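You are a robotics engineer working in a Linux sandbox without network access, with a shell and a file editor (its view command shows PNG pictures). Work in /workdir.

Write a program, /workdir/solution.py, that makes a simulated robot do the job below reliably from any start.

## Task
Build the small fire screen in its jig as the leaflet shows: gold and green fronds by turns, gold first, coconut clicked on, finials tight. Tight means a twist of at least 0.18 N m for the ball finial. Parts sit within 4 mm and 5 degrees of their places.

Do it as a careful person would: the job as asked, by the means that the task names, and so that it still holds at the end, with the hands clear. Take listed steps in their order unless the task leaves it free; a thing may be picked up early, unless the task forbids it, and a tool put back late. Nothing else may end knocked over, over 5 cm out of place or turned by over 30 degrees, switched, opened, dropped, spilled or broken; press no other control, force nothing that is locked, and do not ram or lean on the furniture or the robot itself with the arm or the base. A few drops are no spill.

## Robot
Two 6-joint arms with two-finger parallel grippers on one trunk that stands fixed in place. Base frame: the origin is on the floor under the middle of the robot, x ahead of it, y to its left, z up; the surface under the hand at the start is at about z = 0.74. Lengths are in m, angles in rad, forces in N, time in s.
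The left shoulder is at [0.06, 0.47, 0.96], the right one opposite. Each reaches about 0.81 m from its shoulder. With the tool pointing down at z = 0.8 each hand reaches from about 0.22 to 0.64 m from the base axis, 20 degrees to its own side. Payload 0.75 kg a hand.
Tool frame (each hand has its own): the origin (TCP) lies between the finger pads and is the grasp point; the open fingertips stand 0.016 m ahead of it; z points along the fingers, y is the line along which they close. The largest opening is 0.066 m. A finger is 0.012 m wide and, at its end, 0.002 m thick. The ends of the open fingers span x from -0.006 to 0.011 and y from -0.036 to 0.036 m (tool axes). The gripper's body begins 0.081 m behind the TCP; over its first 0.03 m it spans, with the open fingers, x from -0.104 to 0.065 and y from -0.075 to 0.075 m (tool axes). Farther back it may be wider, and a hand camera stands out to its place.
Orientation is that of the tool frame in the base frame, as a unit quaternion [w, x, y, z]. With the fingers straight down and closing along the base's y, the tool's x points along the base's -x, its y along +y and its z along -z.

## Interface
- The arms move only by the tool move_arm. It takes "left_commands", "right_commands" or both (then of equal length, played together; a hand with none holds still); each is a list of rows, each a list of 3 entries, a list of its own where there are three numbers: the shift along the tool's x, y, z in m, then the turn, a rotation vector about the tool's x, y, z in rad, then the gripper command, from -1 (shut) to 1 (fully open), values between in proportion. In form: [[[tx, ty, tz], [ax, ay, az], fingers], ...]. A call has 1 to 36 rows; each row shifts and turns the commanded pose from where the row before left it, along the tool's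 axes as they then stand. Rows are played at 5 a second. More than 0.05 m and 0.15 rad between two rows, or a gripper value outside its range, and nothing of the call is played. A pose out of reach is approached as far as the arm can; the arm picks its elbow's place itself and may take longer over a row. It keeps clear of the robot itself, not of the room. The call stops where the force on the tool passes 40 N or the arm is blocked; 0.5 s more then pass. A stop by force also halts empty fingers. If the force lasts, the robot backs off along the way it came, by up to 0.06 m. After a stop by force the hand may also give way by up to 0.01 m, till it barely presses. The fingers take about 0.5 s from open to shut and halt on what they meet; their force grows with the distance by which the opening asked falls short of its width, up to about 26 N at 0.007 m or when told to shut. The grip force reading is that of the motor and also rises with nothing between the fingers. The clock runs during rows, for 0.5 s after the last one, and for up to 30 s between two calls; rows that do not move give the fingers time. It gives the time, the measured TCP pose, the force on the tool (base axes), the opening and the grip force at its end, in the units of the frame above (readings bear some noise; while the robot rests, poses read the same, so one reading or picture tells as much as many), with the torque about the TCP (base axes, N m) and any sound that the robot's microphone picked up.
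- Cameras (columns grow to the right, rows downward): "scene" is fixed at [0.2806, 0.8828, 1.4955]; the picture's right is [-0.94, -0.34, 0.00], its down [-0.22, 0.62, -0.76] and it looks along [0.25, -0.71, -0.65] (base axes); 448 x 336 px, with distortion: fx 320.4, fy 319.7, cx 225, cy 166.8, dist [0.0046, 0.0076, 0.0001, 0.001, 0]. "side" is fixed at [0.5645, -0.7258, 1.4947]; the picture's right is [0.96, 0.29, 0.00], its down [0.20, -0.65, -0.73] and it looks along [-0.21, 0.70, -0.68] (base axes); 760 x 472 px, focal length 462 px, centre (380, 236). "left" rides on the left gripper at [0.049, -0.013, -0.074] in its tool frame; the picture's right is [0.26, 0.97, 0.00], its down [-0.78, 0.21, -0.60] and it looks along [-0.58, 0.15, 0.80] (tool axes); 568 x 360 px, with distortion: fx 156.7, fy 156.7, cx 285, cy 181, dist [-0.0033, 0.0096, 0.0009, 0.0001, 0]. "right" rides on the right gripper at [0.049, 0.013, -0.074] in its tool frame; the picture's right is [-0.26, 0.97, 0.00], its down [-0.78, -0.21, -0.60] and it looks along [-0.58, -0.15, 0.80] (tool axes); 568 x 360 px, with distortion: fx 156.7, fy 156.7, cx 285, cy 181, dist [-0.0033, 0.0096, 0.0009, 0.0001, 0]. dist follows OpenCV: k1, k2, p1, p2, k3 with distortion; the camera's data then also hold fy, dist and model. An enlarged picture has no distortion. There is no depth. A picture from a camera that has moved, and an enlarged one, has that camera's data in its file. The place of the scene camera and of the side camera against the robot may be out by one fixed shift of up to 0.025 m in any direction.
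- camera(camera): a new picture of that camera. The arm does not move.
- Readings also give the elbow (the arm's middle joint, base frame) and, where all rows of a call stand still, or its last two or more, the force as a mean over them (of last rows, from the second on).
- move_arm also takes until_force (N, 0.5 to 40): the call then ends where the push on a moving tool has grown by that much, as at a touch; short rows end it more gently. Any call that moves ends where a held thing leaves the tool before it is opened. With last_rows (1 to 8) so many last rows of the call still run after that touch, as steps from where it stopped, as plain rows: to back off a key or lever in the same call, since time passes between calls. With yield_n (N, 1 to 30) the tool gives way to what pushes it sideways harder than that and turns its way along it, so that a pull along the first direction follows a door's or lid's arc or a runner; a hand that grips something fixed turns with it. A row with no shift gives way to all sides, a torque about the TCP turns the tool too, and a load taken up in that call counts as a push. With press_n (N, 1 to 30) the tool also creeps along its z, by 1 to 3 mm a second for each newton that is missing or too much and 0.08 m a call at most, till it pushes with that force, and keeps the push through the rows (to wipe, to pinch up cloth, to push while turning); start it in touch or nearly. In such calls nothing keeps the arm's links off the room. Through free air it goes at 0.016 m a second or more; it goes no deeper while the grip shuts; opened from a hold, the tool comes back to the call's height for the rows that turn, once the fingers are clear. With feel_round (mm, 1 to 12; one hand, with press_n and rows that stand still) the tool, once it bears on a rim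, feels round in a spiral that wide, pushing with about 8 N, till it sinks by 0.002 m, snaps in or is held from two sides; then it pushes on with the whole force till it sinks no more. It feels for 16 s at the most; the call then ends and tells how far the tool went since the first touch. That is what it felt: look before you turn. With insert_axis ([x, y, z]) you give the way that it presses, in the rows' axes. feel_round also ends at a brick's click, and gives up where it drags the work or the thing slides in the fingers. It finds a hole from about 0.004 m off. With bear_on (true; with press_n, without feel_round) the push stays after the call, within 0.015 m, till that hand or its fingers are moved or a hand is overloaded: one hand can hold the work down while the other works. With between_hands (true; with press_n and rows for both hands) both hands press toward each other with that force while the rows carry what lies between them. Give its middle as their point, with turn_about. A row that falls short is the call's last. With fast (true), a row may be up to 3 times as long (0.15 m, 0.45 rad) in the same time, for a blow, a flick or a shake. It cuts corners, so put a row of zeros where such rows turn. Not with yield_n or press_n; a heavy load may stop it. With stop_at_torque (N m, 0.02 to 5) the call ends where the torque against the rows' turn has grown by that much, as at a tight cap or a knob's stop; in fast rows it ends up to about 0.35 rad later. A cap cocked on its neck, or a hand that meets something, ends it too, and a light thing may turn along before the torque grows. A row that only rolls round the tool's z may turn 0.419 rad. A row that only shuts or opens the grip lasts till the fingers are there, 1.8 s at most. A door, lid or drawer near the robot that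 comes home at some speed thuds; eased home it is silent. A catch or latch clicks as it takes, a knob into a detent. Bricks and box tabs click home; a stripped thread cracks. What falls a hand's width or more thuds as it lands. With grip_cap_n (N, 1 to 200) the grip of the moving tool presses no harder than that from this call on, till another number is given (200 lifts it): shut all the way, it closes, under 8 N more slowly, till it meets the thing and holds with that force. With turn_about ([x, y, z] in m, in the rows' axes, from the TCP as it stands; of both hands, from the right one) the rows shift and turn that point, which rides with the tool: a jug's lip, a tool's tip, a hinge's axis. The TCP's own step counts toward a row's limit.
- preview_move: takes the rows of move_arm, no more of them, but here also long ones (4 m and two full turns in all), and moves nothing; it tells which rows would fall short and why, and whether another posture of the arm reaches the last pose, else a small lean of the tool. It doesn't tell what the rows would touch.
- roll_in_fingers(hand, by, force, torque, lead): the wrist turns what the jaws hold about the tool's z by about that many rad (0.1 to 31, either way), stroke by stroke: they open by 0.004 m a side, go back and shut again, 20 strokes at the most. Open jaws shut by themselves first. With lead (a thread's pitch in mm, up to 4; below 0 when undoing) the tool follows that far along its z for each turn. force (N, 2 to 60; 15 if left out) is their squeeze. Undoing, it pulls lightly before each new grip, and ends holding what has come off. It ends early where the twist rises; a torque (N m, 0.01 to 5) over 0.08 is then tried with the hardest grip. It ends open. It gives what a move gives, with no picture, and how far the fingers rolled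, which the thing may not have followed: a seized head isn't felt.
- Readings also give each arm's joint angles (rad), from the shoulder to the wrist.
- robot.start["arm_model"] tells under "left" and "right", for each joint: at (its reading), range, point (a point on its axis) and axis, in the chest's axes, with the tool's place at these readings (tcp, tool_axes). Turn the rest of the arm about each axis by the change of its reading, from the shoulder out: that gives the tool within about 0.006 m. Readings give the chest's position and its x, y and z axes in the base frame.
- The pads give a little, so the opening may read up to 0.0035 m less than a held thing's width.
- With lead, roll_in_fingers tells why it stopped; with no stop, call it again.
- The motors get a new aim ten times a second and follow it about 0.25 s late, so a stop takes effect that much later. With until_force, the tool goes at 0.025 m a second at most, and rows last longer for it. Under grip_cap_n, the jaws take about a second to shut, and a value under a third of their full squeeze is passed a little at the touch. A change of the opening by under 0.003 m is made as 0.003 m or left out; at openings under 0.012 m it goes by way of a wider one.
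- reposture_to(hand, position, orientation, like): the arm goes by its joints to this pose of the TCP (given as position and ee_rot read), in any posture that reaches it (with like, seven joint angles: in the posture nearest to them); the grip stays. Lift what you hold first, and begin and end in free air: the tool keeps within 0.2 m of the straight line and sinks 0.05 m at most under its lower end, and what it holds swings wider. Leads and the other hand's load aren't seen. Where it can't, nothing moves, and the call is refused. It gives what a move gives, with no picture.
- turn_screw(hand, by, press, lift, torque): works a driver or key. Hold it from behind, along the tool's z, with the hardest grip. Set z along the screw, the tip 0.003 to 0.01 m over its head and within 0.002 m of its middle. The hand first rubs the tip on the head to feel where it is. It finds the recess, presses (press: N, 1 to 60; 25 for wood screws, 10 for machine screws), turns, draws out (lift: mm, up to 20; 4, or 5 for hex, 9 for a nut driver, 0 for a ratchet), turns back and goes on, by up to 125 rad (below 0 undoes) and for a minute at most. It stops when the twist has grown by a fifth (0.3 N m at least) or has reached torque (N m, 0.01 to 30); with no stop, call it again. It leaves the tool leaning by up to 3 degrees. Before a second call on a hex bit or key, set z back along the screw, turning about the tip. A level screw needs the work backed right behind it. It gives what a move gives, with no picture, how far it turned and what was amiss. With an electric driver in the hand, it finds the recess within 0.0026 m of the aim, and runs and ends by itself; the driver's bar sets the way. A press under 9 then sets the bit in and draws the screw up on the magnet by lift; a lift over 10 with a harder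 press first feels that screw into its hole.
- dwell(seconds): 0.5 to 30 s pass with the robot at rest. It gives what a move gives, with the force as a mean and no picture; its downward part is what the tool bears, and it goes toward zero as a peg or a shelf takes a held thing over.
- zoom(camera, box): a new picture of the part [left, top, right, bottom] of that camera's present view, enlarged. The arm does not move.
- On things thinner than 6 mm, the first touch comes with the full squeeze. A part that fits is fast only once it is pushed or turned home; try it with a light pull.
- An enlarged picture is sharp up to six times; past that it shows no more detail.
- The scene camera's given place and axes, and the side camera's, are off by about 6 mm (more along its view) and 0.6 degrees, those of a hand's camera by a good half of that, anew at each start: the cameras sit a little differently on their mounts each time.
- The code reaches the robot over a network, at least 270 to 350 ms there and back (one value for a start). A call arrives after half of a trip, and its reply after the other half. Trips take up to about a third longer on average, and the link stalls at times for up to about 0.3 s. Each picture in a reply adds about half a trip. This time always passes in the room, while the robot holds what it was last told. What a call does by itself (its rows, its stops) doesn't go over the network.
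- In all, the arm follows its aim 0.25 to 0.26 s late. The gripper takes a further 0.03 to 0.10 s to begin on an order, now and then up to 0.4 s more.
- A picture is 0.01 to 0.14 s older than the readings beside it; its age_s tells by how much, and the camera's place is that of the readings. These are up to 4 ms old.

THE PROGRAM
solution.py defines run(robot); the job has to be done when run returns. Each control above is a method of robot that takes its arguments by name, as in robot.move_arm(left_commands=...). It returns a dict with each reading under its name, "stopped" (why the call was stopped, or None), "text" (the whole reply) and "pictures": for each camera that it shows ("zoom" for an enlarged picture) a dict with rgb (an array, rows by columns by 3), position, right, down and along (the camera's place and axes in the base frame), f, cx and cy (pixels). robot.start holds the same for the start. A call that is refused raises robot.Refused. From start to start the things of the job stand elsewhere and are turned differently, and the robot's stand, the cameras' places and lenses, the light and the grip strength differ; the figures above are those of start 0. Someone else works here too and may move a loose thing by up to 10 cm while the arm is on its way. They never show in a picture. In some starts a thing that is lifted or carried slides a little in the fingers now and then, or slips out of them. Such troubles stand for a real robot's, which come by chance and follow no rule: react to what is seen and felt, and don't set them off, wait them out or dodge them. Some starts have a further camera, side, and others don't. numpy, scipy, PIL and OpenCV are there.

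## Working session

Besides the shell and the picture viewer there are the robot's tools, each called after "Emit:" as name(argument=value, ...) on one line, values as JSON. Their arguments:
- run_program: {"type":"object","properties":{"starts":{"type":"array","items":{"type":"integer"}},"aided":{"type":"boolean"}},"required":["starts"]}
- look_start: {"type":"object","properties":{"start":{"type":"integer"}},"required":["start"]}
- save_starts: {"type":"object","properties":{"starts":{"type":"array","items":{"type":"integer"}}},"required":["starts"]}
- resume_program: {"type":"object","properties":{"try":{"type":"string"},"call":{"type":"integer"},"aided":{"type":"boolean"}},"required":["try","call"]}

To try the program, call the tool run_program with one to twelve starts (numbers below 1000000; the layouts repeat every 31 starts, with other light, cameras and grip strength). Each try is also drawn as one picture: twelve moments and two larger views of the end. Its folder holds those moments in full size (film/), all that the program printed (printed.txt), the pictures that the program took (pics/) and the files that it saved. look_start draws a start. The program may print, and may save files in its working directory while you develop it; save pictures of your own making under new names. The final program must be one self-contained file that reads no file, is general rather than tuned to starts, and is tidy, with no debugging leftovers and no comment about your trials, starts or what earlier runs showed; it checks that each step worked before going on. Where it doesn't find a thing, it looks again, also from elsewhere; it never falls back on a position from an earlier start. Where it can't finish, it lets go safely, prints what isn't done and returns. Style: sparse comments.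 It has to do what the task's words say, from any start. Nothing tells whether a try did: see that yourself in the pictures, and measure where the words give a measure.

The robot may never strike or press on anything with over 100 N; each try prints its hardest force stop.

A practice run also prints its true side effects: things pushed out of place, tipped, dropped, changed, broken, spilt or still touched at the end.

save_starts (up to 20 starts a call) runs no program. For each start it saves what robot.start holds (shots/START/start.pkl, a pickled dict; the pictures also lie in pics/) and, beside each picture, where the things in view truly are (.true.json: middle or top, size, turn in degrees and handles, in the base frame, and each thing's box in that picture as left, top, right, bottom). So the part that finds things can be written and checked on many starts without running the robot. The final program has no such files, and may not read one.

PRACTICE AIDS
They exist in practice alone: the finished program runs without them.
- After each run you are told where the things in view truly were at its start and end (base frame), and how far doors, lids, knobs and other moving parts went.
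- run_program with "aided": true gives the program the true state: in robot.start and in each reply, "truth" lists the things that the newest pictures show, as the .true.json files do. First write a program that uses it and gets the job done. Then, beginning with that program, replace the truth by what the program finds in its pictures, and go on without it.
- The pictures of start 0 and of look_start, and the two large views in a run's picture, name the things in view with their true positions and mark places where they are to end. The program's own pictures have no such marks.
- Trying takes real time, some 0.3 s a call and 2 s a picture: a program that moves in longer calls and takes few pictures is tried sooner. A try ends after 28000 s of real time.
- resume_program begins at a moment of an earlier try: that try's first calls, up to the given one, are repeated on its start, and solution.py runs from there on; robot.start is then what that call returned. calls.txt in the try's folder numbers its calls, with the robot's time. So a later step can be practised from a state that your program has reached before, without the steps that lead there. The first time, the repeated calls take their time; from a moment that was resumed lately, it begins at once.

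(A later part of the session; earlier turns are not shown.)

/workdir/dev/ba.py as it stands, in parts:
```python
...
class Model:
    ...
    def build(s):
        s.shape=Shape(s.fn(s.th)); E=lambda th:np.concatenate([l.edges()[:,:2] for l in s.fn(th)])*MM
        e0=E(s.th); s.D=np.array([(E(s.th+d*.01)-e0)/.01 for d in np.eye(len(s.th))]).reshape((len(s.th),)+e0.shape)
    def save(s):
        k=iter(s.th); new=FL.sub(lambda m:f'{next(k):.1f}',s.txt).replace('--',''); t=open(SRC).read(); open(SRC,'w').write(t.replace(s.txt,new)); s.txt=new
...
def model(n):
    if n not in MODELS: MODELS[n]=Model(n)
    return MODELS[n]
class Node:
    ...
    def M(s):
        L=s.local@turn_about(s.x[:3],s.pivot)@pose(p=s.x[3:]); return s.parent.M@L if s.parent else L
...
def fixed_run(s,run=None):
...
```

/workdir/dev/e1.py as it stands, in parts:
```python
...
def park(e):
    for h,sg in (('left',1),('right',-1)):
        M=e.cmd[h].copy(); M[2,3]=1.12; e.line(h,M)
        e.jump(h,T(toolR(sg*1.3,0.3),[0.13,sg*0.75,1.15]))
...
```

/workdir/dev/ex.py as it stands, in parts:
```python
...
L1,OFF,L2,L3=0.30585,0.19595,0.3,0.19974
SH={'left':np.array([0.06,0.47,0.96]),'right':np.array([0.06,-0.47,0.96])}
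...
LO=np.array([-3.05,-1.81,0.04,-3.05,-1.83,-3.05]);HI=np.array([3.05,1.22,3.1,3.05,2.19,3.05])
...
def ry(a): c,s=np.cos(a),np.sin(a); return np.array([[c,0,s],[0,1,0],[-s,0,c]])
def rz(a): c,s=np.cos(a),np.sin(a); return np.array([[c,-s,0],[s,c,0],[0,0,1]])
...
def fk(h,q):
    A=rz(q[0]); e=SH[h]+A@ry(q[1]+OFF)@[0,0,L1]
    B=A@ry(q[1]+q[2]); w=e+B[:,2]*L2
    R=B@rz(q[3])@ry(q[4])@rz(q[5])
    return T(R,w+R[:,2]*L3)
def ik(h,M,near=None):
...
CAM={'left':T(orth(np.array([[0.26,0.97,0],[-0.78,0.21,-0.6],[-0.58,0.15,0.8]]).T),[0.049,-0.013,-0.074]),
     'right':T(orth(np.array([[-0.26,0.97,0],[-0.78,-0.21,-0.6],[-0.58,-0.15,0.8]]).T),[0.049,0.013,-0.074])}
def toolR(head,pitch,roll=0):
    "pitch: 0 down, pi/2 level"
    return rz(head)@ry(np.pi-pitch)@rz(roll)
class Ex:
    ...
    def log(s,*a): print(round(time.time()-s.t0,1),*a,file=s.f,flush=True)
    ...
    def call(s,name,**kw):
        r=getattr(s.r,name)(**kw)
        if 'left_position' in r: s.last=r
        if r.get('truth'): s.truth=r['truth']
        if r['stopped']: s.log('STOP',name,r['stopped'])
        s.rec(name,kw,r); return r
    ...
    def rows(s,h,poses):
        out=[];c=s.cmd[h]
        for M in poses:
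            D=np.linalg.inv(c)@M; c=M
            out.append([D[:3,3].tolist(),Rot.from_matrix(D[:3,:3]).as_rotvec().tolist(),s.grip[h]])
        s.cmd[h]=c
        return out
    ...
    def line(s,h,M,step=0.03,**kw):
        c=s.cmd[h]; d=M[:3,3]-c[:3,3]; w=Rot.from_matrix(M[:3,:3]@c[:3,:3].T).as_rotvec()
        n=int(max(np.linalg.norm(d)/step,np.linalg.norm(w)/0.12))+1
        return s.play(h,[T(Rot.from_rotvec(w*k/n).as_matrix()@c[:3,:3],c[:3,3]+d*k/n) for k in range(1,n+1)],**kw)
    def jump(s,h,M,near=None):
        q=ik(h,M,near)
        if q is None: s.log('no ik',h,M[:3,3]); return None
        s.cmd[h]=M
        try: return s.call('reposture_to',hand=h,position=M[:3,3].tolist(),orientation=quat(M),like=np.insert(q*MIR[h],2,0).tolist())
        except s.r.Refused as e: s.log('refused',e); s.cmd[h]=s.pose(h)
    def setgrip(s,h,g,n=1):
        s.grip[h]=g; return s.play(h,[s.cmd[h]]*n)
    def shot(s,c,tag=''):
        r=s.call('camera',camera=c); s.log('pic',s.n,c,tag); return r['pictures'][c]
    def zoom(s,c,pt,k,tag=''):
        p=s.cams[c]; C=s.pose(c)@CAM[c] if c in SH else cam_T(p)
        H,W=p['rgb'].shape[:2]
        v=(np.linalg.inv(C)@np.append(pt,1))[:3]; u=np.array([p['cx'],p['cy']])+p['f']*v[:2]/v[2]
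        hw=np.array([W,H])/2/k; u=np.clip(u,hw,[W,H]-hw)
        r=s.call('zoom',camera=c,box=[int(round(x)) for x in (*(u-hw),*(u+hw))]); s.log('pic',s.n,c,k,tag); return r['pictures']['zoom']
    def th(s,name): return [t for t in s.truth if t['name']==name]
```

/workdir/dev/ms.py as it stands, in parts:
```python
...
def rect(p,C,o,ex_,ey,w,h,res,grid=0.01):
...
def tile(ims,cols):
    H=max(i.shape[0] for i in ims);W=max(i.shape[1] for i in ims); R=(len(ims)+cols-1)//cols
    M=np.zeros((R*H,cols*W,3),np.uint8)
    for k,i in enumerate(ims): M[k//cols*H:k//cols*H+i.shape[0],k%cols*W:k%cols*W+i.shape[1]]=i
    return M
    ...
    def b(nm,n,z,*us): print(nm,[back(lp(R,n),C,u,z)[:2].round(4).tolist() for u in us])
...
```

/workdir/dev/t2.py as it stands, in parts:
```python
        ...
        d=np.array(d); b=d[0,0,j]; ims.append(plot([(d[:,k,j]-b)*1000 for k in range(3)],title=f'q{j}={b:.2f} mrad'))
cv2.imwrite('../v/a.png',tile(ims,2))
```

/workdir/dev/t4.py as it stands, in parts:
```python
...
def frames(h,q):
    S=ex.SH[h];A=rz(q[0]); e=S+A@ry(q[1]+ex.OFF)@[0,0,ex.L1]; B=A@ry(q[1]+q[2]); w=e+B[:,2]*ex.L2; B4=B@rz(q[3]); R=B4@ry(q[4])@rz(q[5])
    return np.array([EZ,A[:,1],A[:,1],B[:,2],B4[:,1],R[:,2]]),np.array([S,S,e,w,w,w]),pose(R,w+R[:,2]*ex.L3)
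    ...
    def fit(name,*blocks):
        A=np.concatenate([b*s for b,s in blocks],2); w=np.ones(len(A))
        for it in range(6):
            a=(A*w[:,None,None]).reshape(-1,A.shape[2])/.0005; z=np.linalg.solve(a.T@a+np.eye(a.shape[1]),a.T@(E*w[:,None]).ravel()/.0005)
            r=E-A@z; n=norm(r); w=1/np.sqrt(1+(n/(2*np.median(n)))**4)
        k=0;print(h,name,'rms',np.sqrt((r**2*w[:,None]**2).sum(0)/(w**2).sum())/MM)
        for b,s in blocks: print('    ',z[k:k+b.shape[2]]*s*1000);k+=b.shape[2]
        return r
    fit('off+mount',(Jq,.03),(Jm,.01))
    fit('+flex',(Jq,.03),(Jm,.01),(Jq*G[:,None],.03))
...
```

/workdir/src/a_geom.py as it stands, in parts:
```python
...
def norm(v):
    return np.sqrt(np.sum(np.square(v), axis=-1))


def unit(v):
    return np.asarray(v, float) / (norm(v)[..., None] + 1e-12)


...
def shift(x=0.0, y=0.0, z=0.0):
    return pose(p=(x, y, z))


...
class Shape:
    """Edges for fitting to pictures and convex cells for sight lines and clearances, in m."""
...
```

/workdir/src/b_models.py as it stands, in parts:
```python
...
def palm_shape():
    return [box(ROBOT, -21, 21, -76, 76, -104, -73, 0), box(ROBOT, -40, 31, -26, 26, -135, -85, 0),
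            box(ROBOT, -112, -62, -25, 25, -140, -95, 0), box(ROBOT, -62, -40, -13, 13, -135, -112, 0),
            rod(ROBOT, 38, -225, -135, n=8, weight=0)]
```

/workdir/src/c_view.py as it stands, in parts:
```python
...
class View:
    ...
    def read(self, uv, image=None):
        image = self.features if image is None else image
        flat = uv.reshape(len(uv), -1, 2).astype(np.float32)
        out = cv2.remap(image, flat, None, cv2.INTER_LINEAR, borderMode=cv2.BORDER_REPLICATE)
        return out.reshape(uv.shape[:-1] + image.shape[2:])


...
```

```bash
cd /workdir/dev && python - <<'EOF'
s=open('t4.py').read()
s=s[:s.index("    fit('off+mount'")]
s+='''
    Jl=[];Ja=[]
    for x in d:
        ax,pt,T=frames(h,x['q']); t=T[:3,3]
        Jl.append(np.r_[np.zeros((3,3)),np.array([unit(pt[2]-pt[1]),unit(pt[3]-pt[2]),ax[1]]).T])
    Jl=np.array(Jl)
    dq=np.sign(np.diff(Q,axis=0,prepend=Q[:1]))
    fit('off+mount+shift',(Jq,.03),(Jm,.01),(Jb[:,:,3:],.01))
    fit('off+mount+base',(Jq,.03),(Jm,.01),(Jb,.01))
    fit('off+mount+base+len',(Jq,.03),(Jm,.01),(Jb,.01),(Jl,.002))
    fit('off+mount+base+flex',(Jq,.03),(Jm,.01),(Jb,.01),(Jq*G[:,None],.01))
    fit('off+mount+base+flex+dir',(Jq,.03),(Jm,.01),(Jb,.01),(Jq*G[:,None],.01),(Jq*dq[:,None],.003))
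    print(d[0]['r']['chest position'],d[0]['r']['chest axes'],d[5]['r']['chest position'],d[5]['r']['chest axes'])
'''
exec(s)
EOF
```

```text
left off+mount+shift rms [0.38 0.58 0.23 0.92 0.65 0.83]
     [  1.99  -2.51  -2.42 -21.81 -15.8   19.71]
     [-1.25 -0.89  2.07 -1.37  1.49 -9.63]
     [-1.7   2.82 -1.79]
left off+mount+base rms [0.35 0.54 0.24 0.91 0.65 0.71]
     [  1.68   2.5   -2.48 -18.95 -15.35  20.58]
     [-1.26 -0.57  1.75 -1.39  1.6  -9.74]
     [-5.47 -2.96  0.19 -1.96  1.97 -2.01]
left off+mount+base+len rms [0.36 0.52 0.24 0.91 0.64 0.77]
     [  4.35   3.81  -3.31 -18.41 -15.24  23.46]
     [-1.3  -0.47  2.11 -1.34  1.36 -9.32]
     [-7.02 -2.84  0.48 -1.85  2.52 -1.61]
     [ 0.07 -0.18 -2.24]
left off+mount+base+flex rms [0.35 0.54 0.24 0.9  0.65 0.7 ]
     [  1.6    1.78  -7.52 -18.87 -15.24  20.56]
     [-1.26 -0.51  1.64 -1.4   1.62 -9.81]
     [-5.42 -2.74  0.18 -1.95  1.99 -1.86]
     [ 0.    0.08  1.53 -0.6  -4.85 -2.97]
left off+mount+base+flex+dir rms [0.37 0.54 0.24 0.88 0.63 0.7 ]
     [  1.58   1.61  -8.85 -18.98 -15.32  20.43]
     [-1.18 -0.58  1.72 -1.39  1.59 -9.8 ]
     [-5.47 -3.06  0.18 -1.98  2.03 -1.68]
     [ 0.    0.15  2.04 -0.53 -7.15 -2.46]
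     [-0.16 -0.53 -0.52 -0.12 -0.34 -0.23]
[-0.0001, -0.0001, 0.96] [[1.0, 0.0, 0.0], [0.0, 1.0, 0.0], [0.0, 0.0, 1.0]] [-0.0001, -0.0001, 0.96] [[1.0, 0.0, 0.0], [0.0, 1.0, 0.0], [0.0, 0.0, 1.0]]
right off+mount+shift rms [0.44 0.56 0.24 0.86 0.68 0.94]
     [-18.31  -3.69  -3.27  55.39 -39.11 -21.49]
     [ 2.91  0.4  -0.96  1.35  0.66  1.54]
     [-8.11 -3.09 -2.52]
right off+mount+base rms [0.44 0.48 0.19 0.87 0.67 0.85]
     [-15.86  -0.02  -2.62  50.17 -39.15 -21.12]
     [ 3.06  0.3  -1.27  1.32  0.65  1.63]
     [ 7.01 -0.46 -1.76 -8.65 -2.02 -2.5 ]
right off+mount+base+len rms [0.43 0.48 0.19 0.79 0.63 0.83]
     [-18.2    0.49  -2.21  50.27 -40.18 -23.33]
     [ 3.06  0.26 -1.9   1.27  0.68  1.49]
     [ 7.41  0.18 -2.02 -8.33 -2.69 -1.48]
     [-0.79  0.28  2.11]
right off+mount+base+flex rms [0.41 0.5  0.18 0.83 0.65 0.8 ]
     [-15.95   5.37  15.08  50.54 -41.85 -21.  ]
     [ 2.9   0.43 -1.46  1.32  0.6   1.71]
     [ 6.2   0.2  -1.77 -9.21 -2.44 -1.73]
     [ 0.   -0.59 -4.86  2.06  7.35 -5.8 ]
right off+mount+base+flex+dir rms [0.4  0.49 0.17 0.81 0.63 0.79]
     [-15.91   7.12  18.57  50.52 -42.57 -20.87]
     [ 2.96  0.45 -1.55  1.32  0.47  1.88]
     [ 6.43 -0.07 -1.77 -9.4  -2.57 -1.24]
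     [ 0.   -0.72 -5.68  2.66  7.05 -5.02]
     [-0.26 -0.06 -0.42 -0.08 -0.24 -0.3 ]
[-0.0, 0.0, 0.9599] [[1.0, 0.0, 0.0], [0.0, 1.0, 0.0], [0.0, 0.0, 1.0]] [-0.0, 0.0, 0.9599] [[1.0, 0.0, 0.0], [0.0, 1.0, 0.0], [0.0, 0.0, 1.0]]
```

```bash
cd /workdir/dev && cat > t5.py <<'EOF'
from ba import *
np.set_printoptions(suppress=True,linewidth=200,precision=3)
TH=pickle.load(open('th.pkl','rb'))
for k,t in TH.items(): m=model(k); m.th=t; m.th0=t.copy(); m.build(); m.save()
out={}
for s in (0,6,12,13):
    N,obs,cs=fixed_run(s)
    tags=[l.split(None,5)[5].strip() for l in open(f'../runs/005_start{s}/log.txt') if ' pic ' in l and len(l.split())>5]
    print(len(tags),len(obs),obs[0][1].M[:3,3],obs[0][0].f)
    out[s]=dict(N={k:n.M for k,n in N.items()},pics=[(t,o[0].p,o[1].M) for t,o in zip(tags,obs) if t!='sweep'],truth=cs[0]['r']['truth'])
    for t in cs[0]['r']['truth']:
        if 'foot' in t['name'] or 'trunk' in t['name'] or (s==0 and 'frond' in t['name']): print({k:v for k,v in t.items() if k!='box'})
pickle.dump(out,open('fx.pkl','wb'))
EOF
python t5.py; rm th.pkl
```

```text
0 {'rail_rack': 0.94, 'jig': 0.9, 'sr': 0.86, 'pr': 0.7, 'gold_rack': 0.81, 'panel_rack': 0.95, 'green_rack': 0.8, 'u': 0.99, 'foot_rack': 0.87, 'panel': 0.96} [0.535 0.111] -0.04
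36 36 [ 0.582 -0.722  1.493] 2763.8
{'name': 'arched foot', 'centre': [0.414, -0.328, 0.805], 'size': [0.024, 0.15, 0.094], 'yaw': -94.0, 'tilt': 0, 'foot_top_z': [0.758, 0.852]}
{'name': 'arched foot', 'centre': [0.451, -0.419, 0.796], 'size': [0.024, 0.15, 0.094], 'yaw': 96.0, 'tilt': 8, 'foot_top_z': [0.74, 0.853]}
{'name': 'palm trunk', 'centre': [0.489, 0.145, 0.76], 'size': [0.052, 0.022, 0.197], 'yaw': -179.0, 'tilt': 92, 'foot_top_z': [0.745, 0.776]}
{'name': 'drooping gold frond', 'centre': [0.572, 0.363, 0.813], 'size': [0.073, 0.026, 0.086], 'yaw': -92.0, 'tilt': 2, 'foot_top_z': [0.769, 0.857]}
{'name': 'arching gold frond', 'centre': [0.507, 0.389, 0.799], 'size': [0.119, 0.023, 0.06], 'yaw': -92.0, 'tilt': 3, 'foot_top_z': [0.765, 0.832]}
{'name': 'rising gold frond', 'centre': [0.437, 0.395, 0.794], 'size': [0.124, 0.025, 0.041], 'yaw': -92.0, 'tilt': 3, 'foot_top_z': [0.771, 0.817]}
{'name': 'upright gold frond', 'centre': [0.371, 0.379, 0.816], 'size': [0.086, 0.023, 0.078], 'yaw': -92.0, 'tilt': 2, 'foot_top_z': [0.775, 0.857]}
{'name': 'drooping green frond', 'centre': [0.647, -0.175, 0.813], 'size': [0.073, 0.026, 0.085], 'yaw': -94.0, 'tilt': 2, 'foot_top_z': [0.769, 0.857]}
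{'name': 'arching green frond', 'centre': [0.581, -0.194, 0.799], 'size': [0.119, 0.023, 0.06], 'yaw': -94.0, 'tilt': 3, 'foot_top_z': [0.765, 0.832]}
{'name': 'rising green frond', 'centre': [0.51, -0.193, 0.794], 'size': [0.124, 0.025, 0.041], 'yaw': -94.0, 'tilt': 3, 'foot_top_z': [0.771, 0.817]}
{'name': 'upright green frond', 'centre': [0.446, -0.17, 0.816], 'size': [0.086, 0.023, 0.078], 'yaw': -94.0, 'tilt': 2, 'foot_top_z': [0.775, 0.857]}
6 {'rail_rack': 0.79, 'green_rack': 0.75, 'foot_rack': 0.86, 'jig': 0.88, 'sr': 0.79, 'pr': 0.64, 'gold_rack': 0.74, 'u': 0.94, 'panel': 0.92, 'panel_rack': 0.88} [0.535 0.11 ] 0.02
36 36 [0.091 0.865 1.475] 3155.0
{'name': 'arched foot', 'centre': [0.281, -0.353, 0.787], 'size': [0.024, 0.15, 0.094], 'yaw': -174.0, 'tilt': 0, 'foot_top_z': [0.74, 0.834]}
{'name': 'arched foot', 'centre': [0.494, -0.478, 0.752], 'size': [0.024, 0.15, 0.094], 'yaw': -179.0, 'tilt': 90, 'foot_top_z': [0.732, 0.772]}
{'name': 'palm trunk', 'centre': [0.496, 0.238, 0.761], 'size': [0.052, 0.022, 0.197], 'yaw': 170.0, 'tilt': 90, 'foot_top_z': [0.749, 0.773]}
12 {'rail_rack': 0.94, 'jig': 0.89, 'sr': 0.85, 'pr': 0.77, 'gold_rack': 0.8, 'panel_rack': 0.92, 'green_rack': 0.75, 'u': 0.97, 'foot_rack': 0.93, 'panel': 0.88} [0.535 0.111] 0.03
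36 36 [ 0.73  -0.657  1.636] 2616.4
{'name': 'arched foot', 'centre': [0.597, -0.424, 0.787], 'size': [0.024, 0.15, 0.094], 'yaw': -101.0, 'tilt': 0, 'foot_top_z': [0.74, 0.834]}
{'name': 'arched foot', 'centre': [0.396, -0.485, 0.752], 'size': [0.024, 0.15, 0.094], 'yaw': -161.0, 'tilt': 90, 'foot_top_z': [0.732, 0.772]}
{'name': 'palm trunk', 'centre': [0.372, 0.515, 0.75], 'size': [0.052, 0.022, 0.197], 'yaw': 123.0, 'tilt': 92, 'foot_top_z': [0.735, 0.766]}
13 {'rail_rack': 0.91, 'jig': 0.88, 'sr': 0.84, 'pr': 0.72, 'gold_rack': 0.8, 'panel_rack': 0.87, 'panel': 0.94, 'green_rack': 0.75, 'u': 0.98, 'foot_rack': 0.93} [0.535 0.161] -0.07
36 36 [ 0.8   -0.682  1.556] 2585.6
{'name': 'arched foot', 'centre': [0.725, -0.332, 0.796], 'size': [0.024, 0.15, 0.094], 'yaw': -96.0, 'tilt': 8, 'foot_top_z': [0.74, 0.853]}
{'name': 'arched foot', 'centre': [0.479, -0.452, 0.755], 'size': [0.024, 0.15, 0.094], 'yaw': -64.0, 'tilt': 76, 'foot_top_z': [0.732, 0.778]}
{'name': 'palm trunk', 'centre': [0.485, 0.196, 0.759], 'size': [0.052, 0.022, 0.197], 'yaw': 69.0, 'tilt': 95, 'foot_top_z': [0.734, 0.785]}
```

```bash
cd /workdir/dev && cat > t6.py <<'EOF'
from lib import *
F=pickle.load(open('fx.pkl','rb'))
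d=F[6]; ims=[]
for t,p,C in d['pics']:
    if 'gold frond' in t:
        k=['drooping','arching','rising','upright'].index(t.split()[0]); M=d['N']['gold_rack']@shift(FROND_POSTS[k][0]*MM)
        ims.append(rect(p,C,M[:3,3],M[:3,1],M[:3,2],(-.02,.125),(.01,.13),.0002))
cv2.imwrite('../v/a.png',tile(ims,2))
ims=[]
for s in F:
    for t,p,C in F[s]['pics']:
        if 'foot' in t or 'trunk' in t: ims.append(p['rgb'][:,130:630,::-1])
cv2.imwrite('../v/b.png',tile([ims[i] for i in (0,1,2,7,5,11)],3))
EOF
rm -f ../v/*; python t6.py
```

```text
(no output)
```

View /workdir/v/a.png

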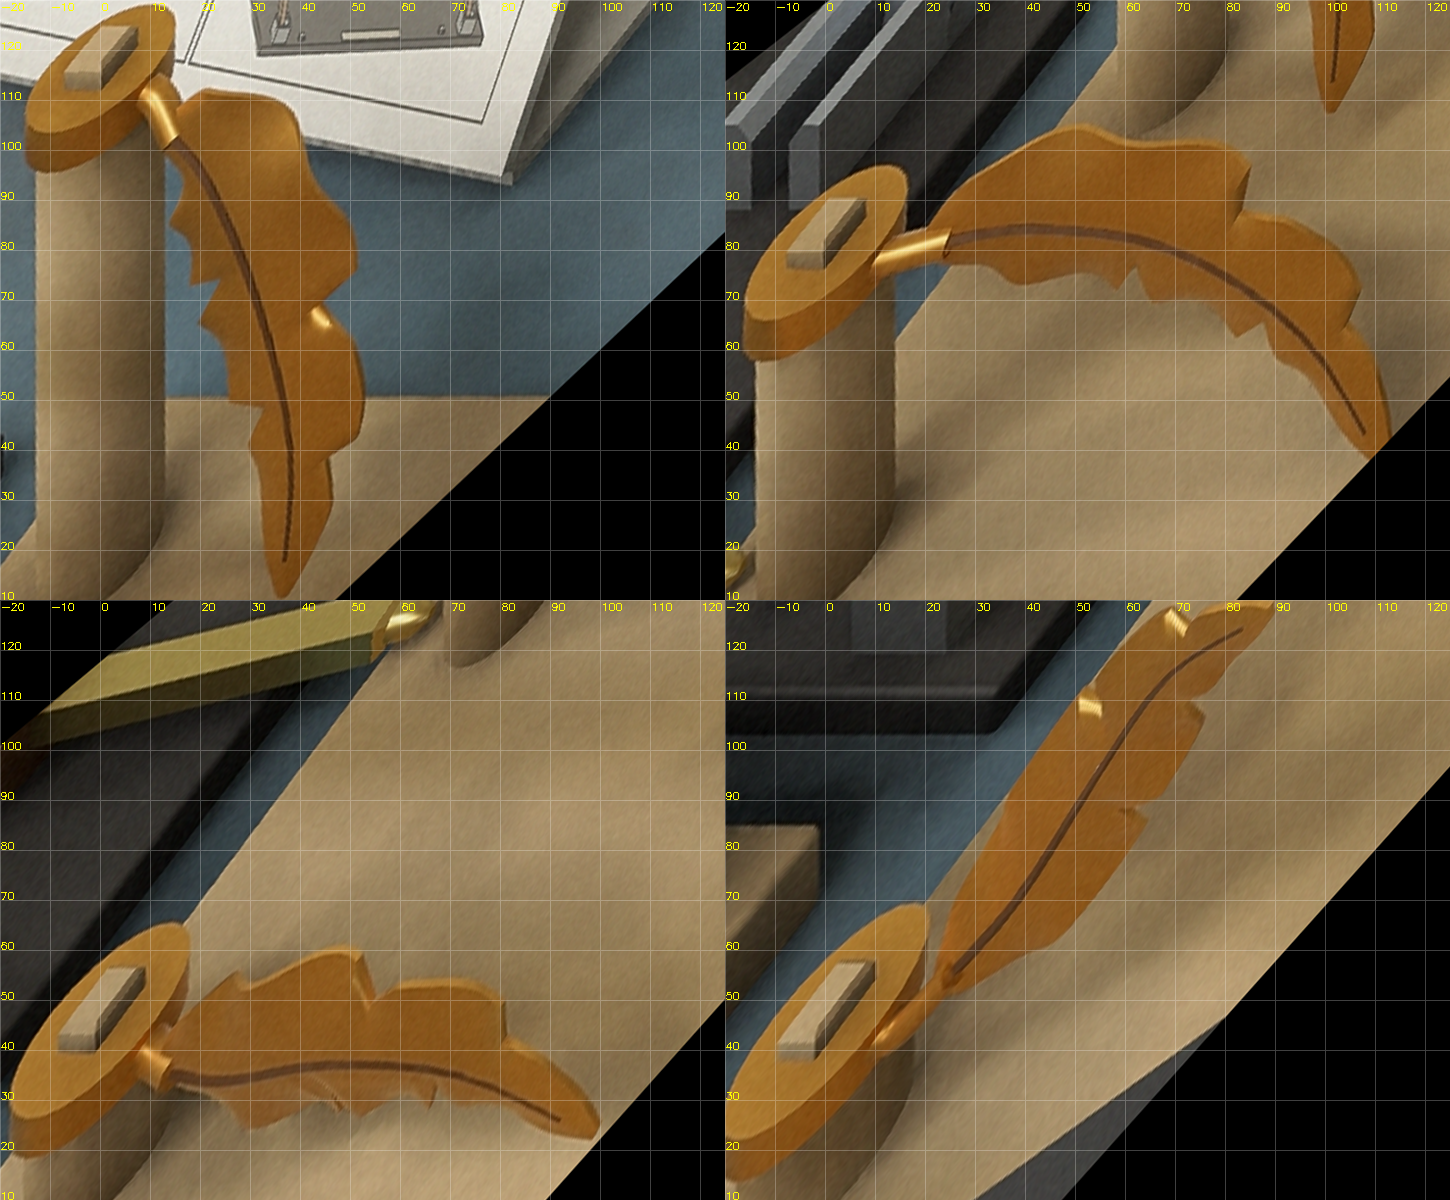

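View /workdir/v/b.png

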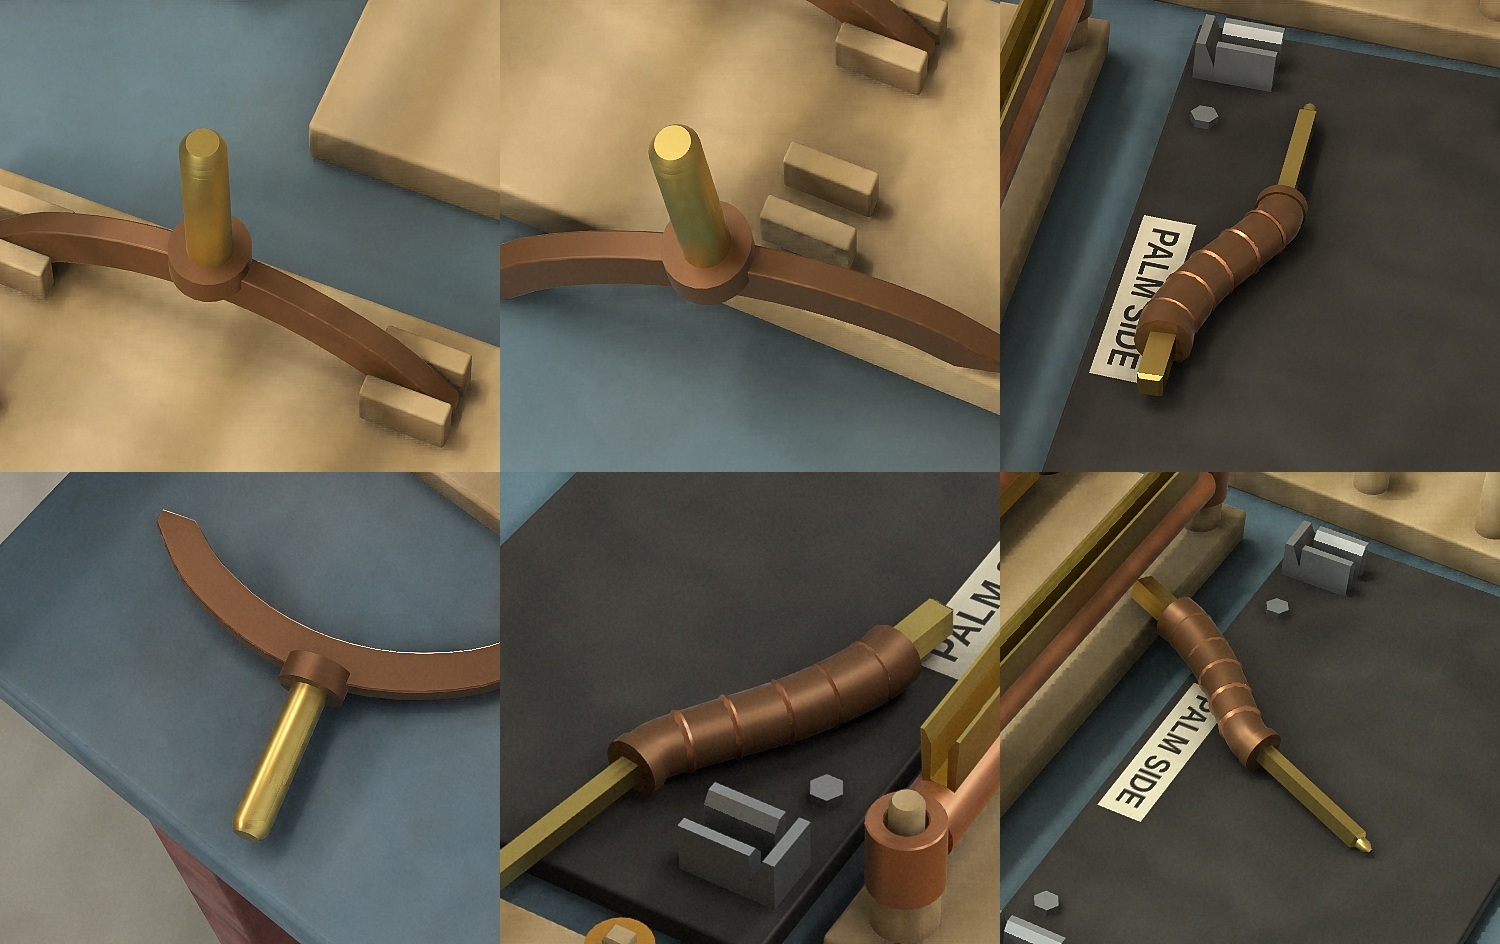

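```bash
cd /workdir/dev && cat > e2.py <<'EOF'
from ex import *
from e1 import park
import lib
GP=np.concatenate([lib.Shape(lib.palm_shape()).corners,[[0,.035,.016],[0,-.035,.016],[.066,.03,-.07],[.066,-.03,-.07]]])
def safe(e,h,M):
    q=ik(h,M)
    if q is None: return False
    w=M[:3,3]-M[:3,2]*L3
    el=SH[h]+rz(q[0])@ry(q[1]+OFF)@[0,0,L1]
    P=np.concatenate([GP@M[:3,:3].T+M[:3,3],[w*t+el*(1-t)-[0,0,.05] for t in (0,.3,.6,1)]])
    if P[:,2].min()<0.895 or P[:,0].max()>0.68: return False
    for t in e.tr0:
        if t['name']=='copper upright' and ((np.linalg.norm(P[:,:2]-t['centre'][:2],axis=1)<.11)&(P[:,2]<1.04)).any(): return False
        if 'panel' in t['name'] and ((abs(P[:,1]-t['centre'][1])<.09)&(P[:,2]<1.01)&(P[:,0]>t['centre'][0]-.2)).any(): return False
    return True
def closeups(e,jobs):
    rng=np.random.default_rng(e.num); e.tr0=e.truth
    park(e)
    for c in ('side','scene'):
        e.shot(c)
        for y in (-.35,.1,.5): e.zoom(c,[.55,y,.8],2,'sweep')
    for h,targets in jobs:
        sg=1 if h=='left' else -1
        e.jump(h,T(toolR(0,0.3),[0.35,sg*0.45,1.15])); e.setgrip(h,1)
        for name,pt,k,dirs in targets:
            for d0 in dirs:
                best=None
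                for i in range(1500):
                    d=lib.unit(lib.unit(np.array(d0,float))+rng.normal(size=3)*.3); L=rng.uniform(.12,.26)
                    M=T(toolR(rng.uniform(-1.8,1.8),rng.uniform(-.3,1.4),rng.uniform(-3,3))); C=M@CAM[h]
                    M[:3,3]=pt+d*L-C[:3,3]; v=-d@C[:3,:3]
                    if v[2]<.7 or v[1]/v[2]>-.35 or v[1]/v[2]<-.75: continue
                    cost=np.linalg.norm(d-lib.unit(np.array(d0,float)))+L*2
                    U=M.copy();U[2,3]=1.1
                    if (best is None or cost<best[0]) and safe(e,h,M) and ik(h,U) is not None and abs(ik(h,U,ik(h,M))-ik(h,M))[3]<.7: best=cost,M,U,L
                if best is None: continue
                _,M,U,L=best
                if e.jump(h,U,ik(h,M)) is None: continue
                e.line(h,M); e.setgrip(h,1,2)
                r=e.call('zoom',camera=h,box=[0,0,568,360]); e.log('pic',e.n,h,1,'wide')
                e.zoom(h,pt,min(6,k*L/.15),name); e.line(h,U)
        e.jump(h,T(toolR(sg*1.3,0.3),[0.13,sg*0.75,1.15]))
def fric(e):
    rng=np.random.default_rng(e.num)
    for h in SH: M=e.cmd[h].copy(); M[2,3]=1.12; e.line(h,M)
    for h,sg in (('left',1),('right',-1)): e.jump(h,T(toolR(0,0.3),[0.35,sg*0.45,1.15]))
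    for n in range(22):
        Q={}
        for h,sg in (('left',1),('right',-1)):
            while 1:
                own=(n%2==0)==(h=='left')
                p=np.array([rng.uniform(.3,.56),sg*rng.uniform(-.12,.35),rng.uniform(.97,1.12)]) if own else np.array([rng.uniform(.3,.5),sg*rng.uniform(.45,.6),rng.uniform(1.1,1.15)])
                if p[1]<-.15 or p[1]>.3: p[2]=max(p[2],1.11)
                d=p-SH[h]; head=np.arctan2(d[1],d[0])
                M=T(toolR(head+rng.uniform(-.5,.5),rng.uniform(0,1.2),rng.uniform(-2.8,2.8)),p); q=ik(h,M)
                if q is not None and q[2]>.45 and abs(q[4])>.3 and (q>LO+.1).all() and (q<HI-.1).all(): break
            Q[h]=(own,M,q)
        for h in sorted(Q,key=lambda h:Q[h][0]): e.jump(h,Q[h][1],Q[h][2])
        s=rng.choice([-1,1],6)*np.array([.03,.06,.05,.05,.05,.05])
        for a,b in ((0,1),(1,0)):
            kw={h+'_commands':e.rows(h,[fk(h,Q[h][2]+s*t) for t in np.linspace(a,b,6)[1:]]) for h in Q}
            e.call('move_arm',**kw)
            e.call('move_arm',**{h+'_commands':e.rows(h,[e.cmd[h]]) for h in Q})
def run(robot):
    e=Ex(robot)
    c=lambda n,k=0:np.array(e.th(n)[k]['centre'])
    if e.num in (0,2):
        fr=lambda col:[(f'{n} {col} frond',c(f'{n} {col} frond'),2.2,[(-1,0,.4),(0,0,1),(1,0,1)]) for n in ('drooping','arching','rising','upright')]
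        sr=c('socketed copper rail')
        if e.num==0: closeups(e,[('left',fr('gold')+[('trunk',c('palm trunk'),1.8,[(0,0,1),(-1,0,1)]),('rail',sr+[0,.15,0],3,[(0,1,.3),(-1,0,.3)])]),('right',[('foot',c('arched foot'),2,[(0,1,.3),(-1,0,.3)]),('socket',sr+[0,-.1,0],3,[(0,-1,.3),(0,0,1)]),('fin',np.array([.31,-.2,.76]),2.5,[(-1,0,.3),(0,-1,.5),(0,0,1)])])])
        else: closeups(e,[('right',fr('green')+[('trunk',c('palm trunk'),1.8,[(0,0,1),(0,-1,1)]),('foot',c('arched foot'),2,[(0,1,.3),(-1,0,.3)]),('rail',sr+[0,-.15,0],3,[(0,-1,.3),(-1,0,.3)]),('fin',sr+[-.05,-.3,-.04],2.5,[(-1,0,.3),(0,-1,.5),(0,0,1)])])])
    else: fric(e)
    e.log('end',time.time())
EOF
cat > ../solution.py <<'EOF'
import sys
sys.path.insert(0,'/workdir/dev')
from e2 import run
EOF
python -c "import e2"
```

```text
(no output)
```

Emit:
run_program(starts=[0,2,1,3,5], aided=true)

```text
start 0: the program ran to its end; ended at 245 s after 144 calls; force stops 0; side effects: none; picture: runs/006_start0/film.png
truly, at the start (base frame, m): socketed copper rail middle [0.369, 0.1, 0.796], turned -90.0 degrees; plain copper rail middle [0.3, 0.1, 0.782], turned -90.0 degrees; arched foot middle [0.414, -0.328, 0.805], turned -94.0 degrees; copper upright middle [0.548, -0.339, 0.875], turned -94.0 degrees; arched foot middle [0.451, -0.419, 0.796], turned 96.0 degrees; copper upright middle [0.594, -0.397, 0.875], turned -94.0 degrees; brass mesh panel middle [0.543, 0.591, 0.859], turned 0.0 degrees; palm trunk middle [0.489, 0.145, 0.76], turned -179.0 degrees; drooping gold frond middle [0.572, 0.363, 0.813], turned -92.0 degrees; arching gold frond middle [0.507, 0.389, 0.799], turned -92.0 degrees; rising gold frond middle [0.437, 0.395, 0.794], turned -92.0 degrees; upright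 gold frond middle [0.371, 0.379, 0.816], turned -92.0 degrees; drooping green frond middle [0.647, -0.175, 0.813], turned -94.0 degrees; arching green frond middle [0.581, -0.194, 0.799], turned -94.0 degrees; rising green frond middle [0.51, -0.193, 0.794], turned -94.0 degrees; upright green frond middle [0.446, -0.17, 0.816], turned -94.0 degrees
truly, at the end (base frame, m): socketed copper rail middle [0.369, 0.1, 0.796], turned -90.0 degrees; plain copper rail middle [0.3, 0.1, 0.782], turned -90.0 degrees; arched foot middle [0.414, -0.328, 0.805], turned -94.0 degrees; copper upright middle [0.548, -0.339, 0.875], turned -94.0 degrees; arched foot middle [0.451, -0.419, 0.796], turned 96.0 degrees; copper upright middle [0.594, -0.397, 0.875], turned -94.0 degrees; brass mesh panel middle [0.543, 0.591, 0.859], turned 0.0 degrees; palm trunk middle [0.489, 0.145, 0.76], turned -179.0 degrees; drooping gold frond middle [0.572, 0.363, 0.813], turned -92.0 degrees; arching gold frond middle [0.507, 0.389, 0.799], turned -92.0 degrees; rising gold frond middle [0.437, 0.395, 0.794], turned -92.0 degrees; upright gold frond middle [0.371, 0.379, 0.816], turned -92.0 degrees; drooping green frond middle [0.647, -0.175, 0.813], turned -94.0 degrees; arching green frond middle [0.581, -0.194, 0.799], turned -94.0 degrees; rising green frond middle [0.51, -0.193, 0.794], turned -94.0 degrees; upright green frond middle [0.446, -0.17, 0.816], turned -94.0 degrees

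start 2: the program ran to its end; ended at 182 s after 117 calls; force stops 0; side effects: none; picture: runs/006_start2/film.png
truly, at the start (base frame, m): socketed copper rail middle [0.383, -0.003, 0.796], turned -89.0 degrees; plain copper rail middle [0.314, -0.005, 0.782], turned -89.0 degrees; arched foot middle [0.348, -0.528, 0.787], turned 94.0 degrees; copper upright middle [0.548, -0.409, 0.875], turned -91.0 degrees; arched foot middle [0.412, -0.462, 0.805], turned -91.0 degrees; copper upright middle [0.597, -0.464, 0.875], turned -91.0 degrees; brass mesh panel middle [0.464, 0.497, 0.859], turned 14.0 degrees; palm trunk middle [0.477, -0.003, 0.761], turned -57.0 degrees; drooping gold frond middle [0.58, 0.27, 0.813], turned -87.0 degrees; arching gold frond middle [0.514, 0.29, 0.799], turned -87.0 degrees; rising gold frond middle [0.442, 0.29, 0.794], turned -87.0 degrees; upright gold frond middle [0.379, 0.268, 0.816], turned -87.0 degrees; drooping green frond middle [0.613, -0.267, 0.813], turned -92.0 degrees; arching green frond middle [0.547, -0.289, 0.799], turned -92.0 degrees; rising green frond middle [0.476, -0.29, 0.794], turned -92.0 degrees; upright green frond middle [0.412, -0.27, 0.816], turned -92.0 degrees
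truly, at the end (base frame, m): socketed copper rail middle [0.383, -0.003, 0.796], turned -89.0 degrees; plain copper rail middle [0.314, -0.005, 0.782], turned -89.0 degrees; arched foot middle [0.348, -0.528, 0.787], turned 94.0 degrees; copper upright middle [0.548, -0.409, 0.875], turned -91.0 degrees; arched foot middle [0.412, -0.462, 0.805], turned -91.0 degrees; copper upright middle [0.597, -0.464, 0.875], turned -91.0 degrees; brass mesh panel middle [0.464, 0.497, 0.859], turned 14.0 degrees; palm trunk middle [0.477, -0.003, 0.761], turned -57.0 degrees; drooping gold frond middle [0.58, 0.27, 0.813], turned -87.0 degrees; arching gold frond middle [0.514, 0.29, 0.799], turned -87.0 degrees; rising gold frond middle [0.442, 0.29, 0.794], turned -87.0 degrees; upright gold frond middle [0.379, 0.268, 0.816], turned -87.0 degrees; drooping green frond middle [0.613, -0.267, 0.813], turned -92.0 degrees; arching green frond middle [0.547, -0.289, 0.799], turned -92.0 degrees; rising green frond middle [0.476, -0.29, 0.794], turned -92.0 degrees; upright green frond middle [0.412, -0.27, 0.816], turned -92.0 degrees

start 1: the program ran to its end; ended at 257 s after 136 calls; force stops 0; side effects: none; picture: runs/006_start1/film.png
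truly, at the start (base frame, m): socketed copper rail middle [0.422, 0.014, 0.796], turned -93.0 degrees; plain copper rail middle [0.354, 0.017, 0.782], turned -93.0 degrees; arched foot middle [0.497, -0.526, 0.804], turned 176.0 degrees; copper upright middle [0.59, -0.447, 0.875], turned -97.0 degrees; arched foot middle [0.449, -0.561, 0.796], turned 175.0 degrees; copper upright middle [0.633, -0.508, 0.875], turned -97.0 degrees; brass mesh panel middle [0.524, 0.436, 0.859], turned 2.0 degrees; palm trunk middle [0.584, 0.509, 0.76], turned 166.0 degrees; drooping gold frond middle [0.648, 0.269, 0.813], turned -90.0 degrees; arching gold frond middle [0.583, 0.293, 0.799], turned -90.0 degrees; rising gold frond middle [0.512, 0.297, 0.794], turned -90.0 degrees; upright gold frond middle [0.447, 0.279, 0.816], turned -90.0 degrees; drooping green frond middle [0.637, -0.253, 0.813], turned -89.0 degrees; arching green frond middle [0.572, -0.277, 0.799], turned -90.0 degrees; rising green frond middle [0.501, -0.282, 0.794], turned -89.0 degrees; upright green frond middle [0.437, -0.264, 0.816], turned -90.0 degrees
truly, at the end (base frame, m): socketed copper rail middle [0.422, 0.014, 0.796], turned -93.0 degrees; plain copper rail middle [0.354, 0.017, 0.782], turned -93.0 degrees; arched foot middle [0.497, -0.526, 0.804], turned 176.0 degrees; copper upright middle [0.59, -0.447, 0.875], turned -97.0 degrees; arched foot middle [0.449, -0.561, 0.796], turned 175.0 degrees; copper upright middle [0.633, -0.508, 0.875], turned -97.0 degrees; brass mesh panel middle [0.524, 0.436, 0.859], turned 2.0 degrees; palm trunk middle [0.584, 0.509, 0.76], turned 166.0 degrees; drooping gold frond middle [0.648, 0.269, 0.813], turned -90.0 degrees; arching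 gold frond middle [0.583, 0.293, 0.799], turned -90.0 degrees; rising gold frond middle [0.512, 0.297, 0.794], turned -90.0 degrees; upright gold frond middle [0.447, 0.279, 0.816], turned -90.0 degrees; drooping green frond middle [0.637, -0.253, 0.813], turned -89.0 degrees; arching green frond middle [0.572, -0.277, 0.799], turned -90.0 degrees; rising green frond middle [0.501, -0.282, 0.794], turned -89.0 degrees; upright green frond middle [0.437, -0.264, 0.816], turned -90.0 degrees

start 3: the program ran to its end; ended at 241 s after 136 calls; force stops 0; side effects: none; picture: runs/006_start3/film.png
truly, at the start (base frame, m): socketed copper rail middle [0.374, 0.106, 0.796], turned -91.0 degrees; plain copper rail middle [0.305, 0.107, 0.782], turned -91.0 degrees; arched foot middle [0.436, -0.377, 0.805], turned -69.0 degrees; copper upright middle [0.562, -0.328, 0.875], turned -69.0 degrees; arched foot middle [0.521, -0.454, 0.796], turned 146.0 degrees; copper upright middle [0.628, -0.361, 0.875], turned -69.0 degrees; brass mesh panel middle [0.444, 0.559, 0.859], turned 9.0 degrees; palm trunk middle [0.462, 0.12, 0.76], turned -168.0 degrees; drooping gold frond middle [0.598, 0.369, 0.813], turned -90.0 degrees; arching gold frond middle [0.533, 0.393, 0.799], turned -90.0 degrees; rising gold frond middle [0.462, 0.397, 0.794], turned -90.0 degrees; upright gold frond middle [0.397, 0.379, 0.816], turned -90.0 degrees; drooping green frond middle [0.599, -0.156, 0.813], turned -90.0 degrees; arching green frond middle [0.534, -0.18, 0.799], turned -90.0 degrees; rising green frond middle [0.463, -0.183, 0.794], turned -90.0 degrees; upright green frond middle [0.398, -0.165, 0.816], turned -90.0 degrees
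truly, at the end (base frame, m): socketed copper rail middle [0.374, 0.106, 0.796], turned -91.0 degrees; plain copper rail middle [0.305, 0.107, 0.782], turned -91.0 degrees; arched foot middle [0.436, -0.377, 0.805], turned -69.0 degrees; copper upright middle [0.562, -0.328, 0.875], turned -69.0 degrees; arched foot middle [0.521, -0.454, 0.796], turned 146.0 degrees; copper upright middle [0.628, -0.361, 0.875], turned -69.0 degrees; brass mesh panel middle [0.444, 0.559, 0.859], turned 9.0 degrees; palm trunk middle [0.462, 0.12, 0.76], turned -168.0 degrees; drooping gold frond middle [0.598, 0.369, 0.813], turned -90.0 degrees; arching gold frond middle [0.533, 0.393, 0.799], turned -90.0 degrees; rising gold frond middle [0.462, 0.397, 0.794], turned -90.0 degrees; upright gold frond middle [0.397, 0.379, 0.816], turned -90.0 degrees; drooping green frond middle [0.599, -0.156, 0.813], turned -90.0 degrees; arching green frond middle [0.534, -0.18, 0.799], turned -90.0 degrees; rising green frond middle [0.463, -0.183, 0.794], turned -90.0 degrees; upright green frond middle [0.398, -0.165, 0.816], turned -90.0 degrees

start 5: the program ran to its end; ended at 247 s after 136 calls; force stops 0; side effects: none; picture: runs/006_start5/film.png
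truly, at the start (base frame, m): socketed copper rail middle [0.375, 0.118, 0.796], turned -92.0 degrees; plain copper rail middle [0.306, 0.12, 0.782], turned -92.0 degrees; arched foot middle [0.424, -0.347, 0.805], turned -106.0 degrees; copper upright middle [0.554, -0.384, 0.875], turned -106.0 degrees; arched foot middle [0.449, -0.475, 0.787], turned -124.0 degrees; copper upright middle [0.587, -0.451, 0.875], turned -106.0 degrees; brass mesh panel middle [0.436, 0.55, 0.859], turned 1.0 degrees; palm trunk middle [0.331, 0.495, 0.76], turned 157.0 degrees; drooping gold frond middle [0.584, 0.38, 0.813], turned -91.0 degrees; arching gold frond middle [0.519, 0.405, 0.799], turned -91.0 degrees; rising gold frond middle [0.448, 0.41, 0.794], turned -91.0 degrees; upright gold frond middle [0.383, 0.392, 0.816], turned -91.0 degrees; drooping green frond middle [0.596, -0.172, 0.813], turned -93.0 degrees; arching green frond middle [0.53, -0.193, 0.799], turned -93.0 degrees; rising green frond middle [0.459, -0.192, 0.794], turned -93.0 degrees; upright green frond middle [0.395, -0.171, 0.816], turned -93.0 degrees
truly, at the end (base frame, m): socketed copper rail middle [0.375, 0.118, 0.796], turned -92.0 degrees; plain copper rail middle [0.306, 0.12, 0.782], turned -92.0 degrees; arched foot middle [0.424, -0.347, 0.805], turned -106.0 degrees; copper upright middle [0.554, -0.384, 0.875], turned -106.0 degrees; arched foot middle [0.449, -0.475, 0.787], turned -124.0 degrees; copper upright middle [0.587, -0.451, 0.875], turned -106.0 degrees; brass mesh panel middle [0.436, 0.55, 0.859], turned 1.0 degrees; palm trunk middle [0.331, 0.495, 0.76], turned 157.0 degrees; drooping gold frond middle [0.584, 0.38, 0.813], turned -91.0 degrees; arching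 gold frond middle [0.519, 0.405, 0.799], turned -91.0 degrees; rising gold frond middle [0.448, 0.41, 0.794], turned -91.0 degrees; upright gold frond middle [0.383, 0.392, 0.816], turned -91.0 degrees; drooping green frond middle [0.596, -0.172, 0.813], turned -93.0 degrees; arching green frond middle [0.53, -0.193, 0.799], turned -93.0 degrees; rising green frond middle [0.459, -0.192, 0.794], turned -93.0 degrees; upright green frond middle [0.395, -0.171, 0.816], turned -93.0 degrees
```

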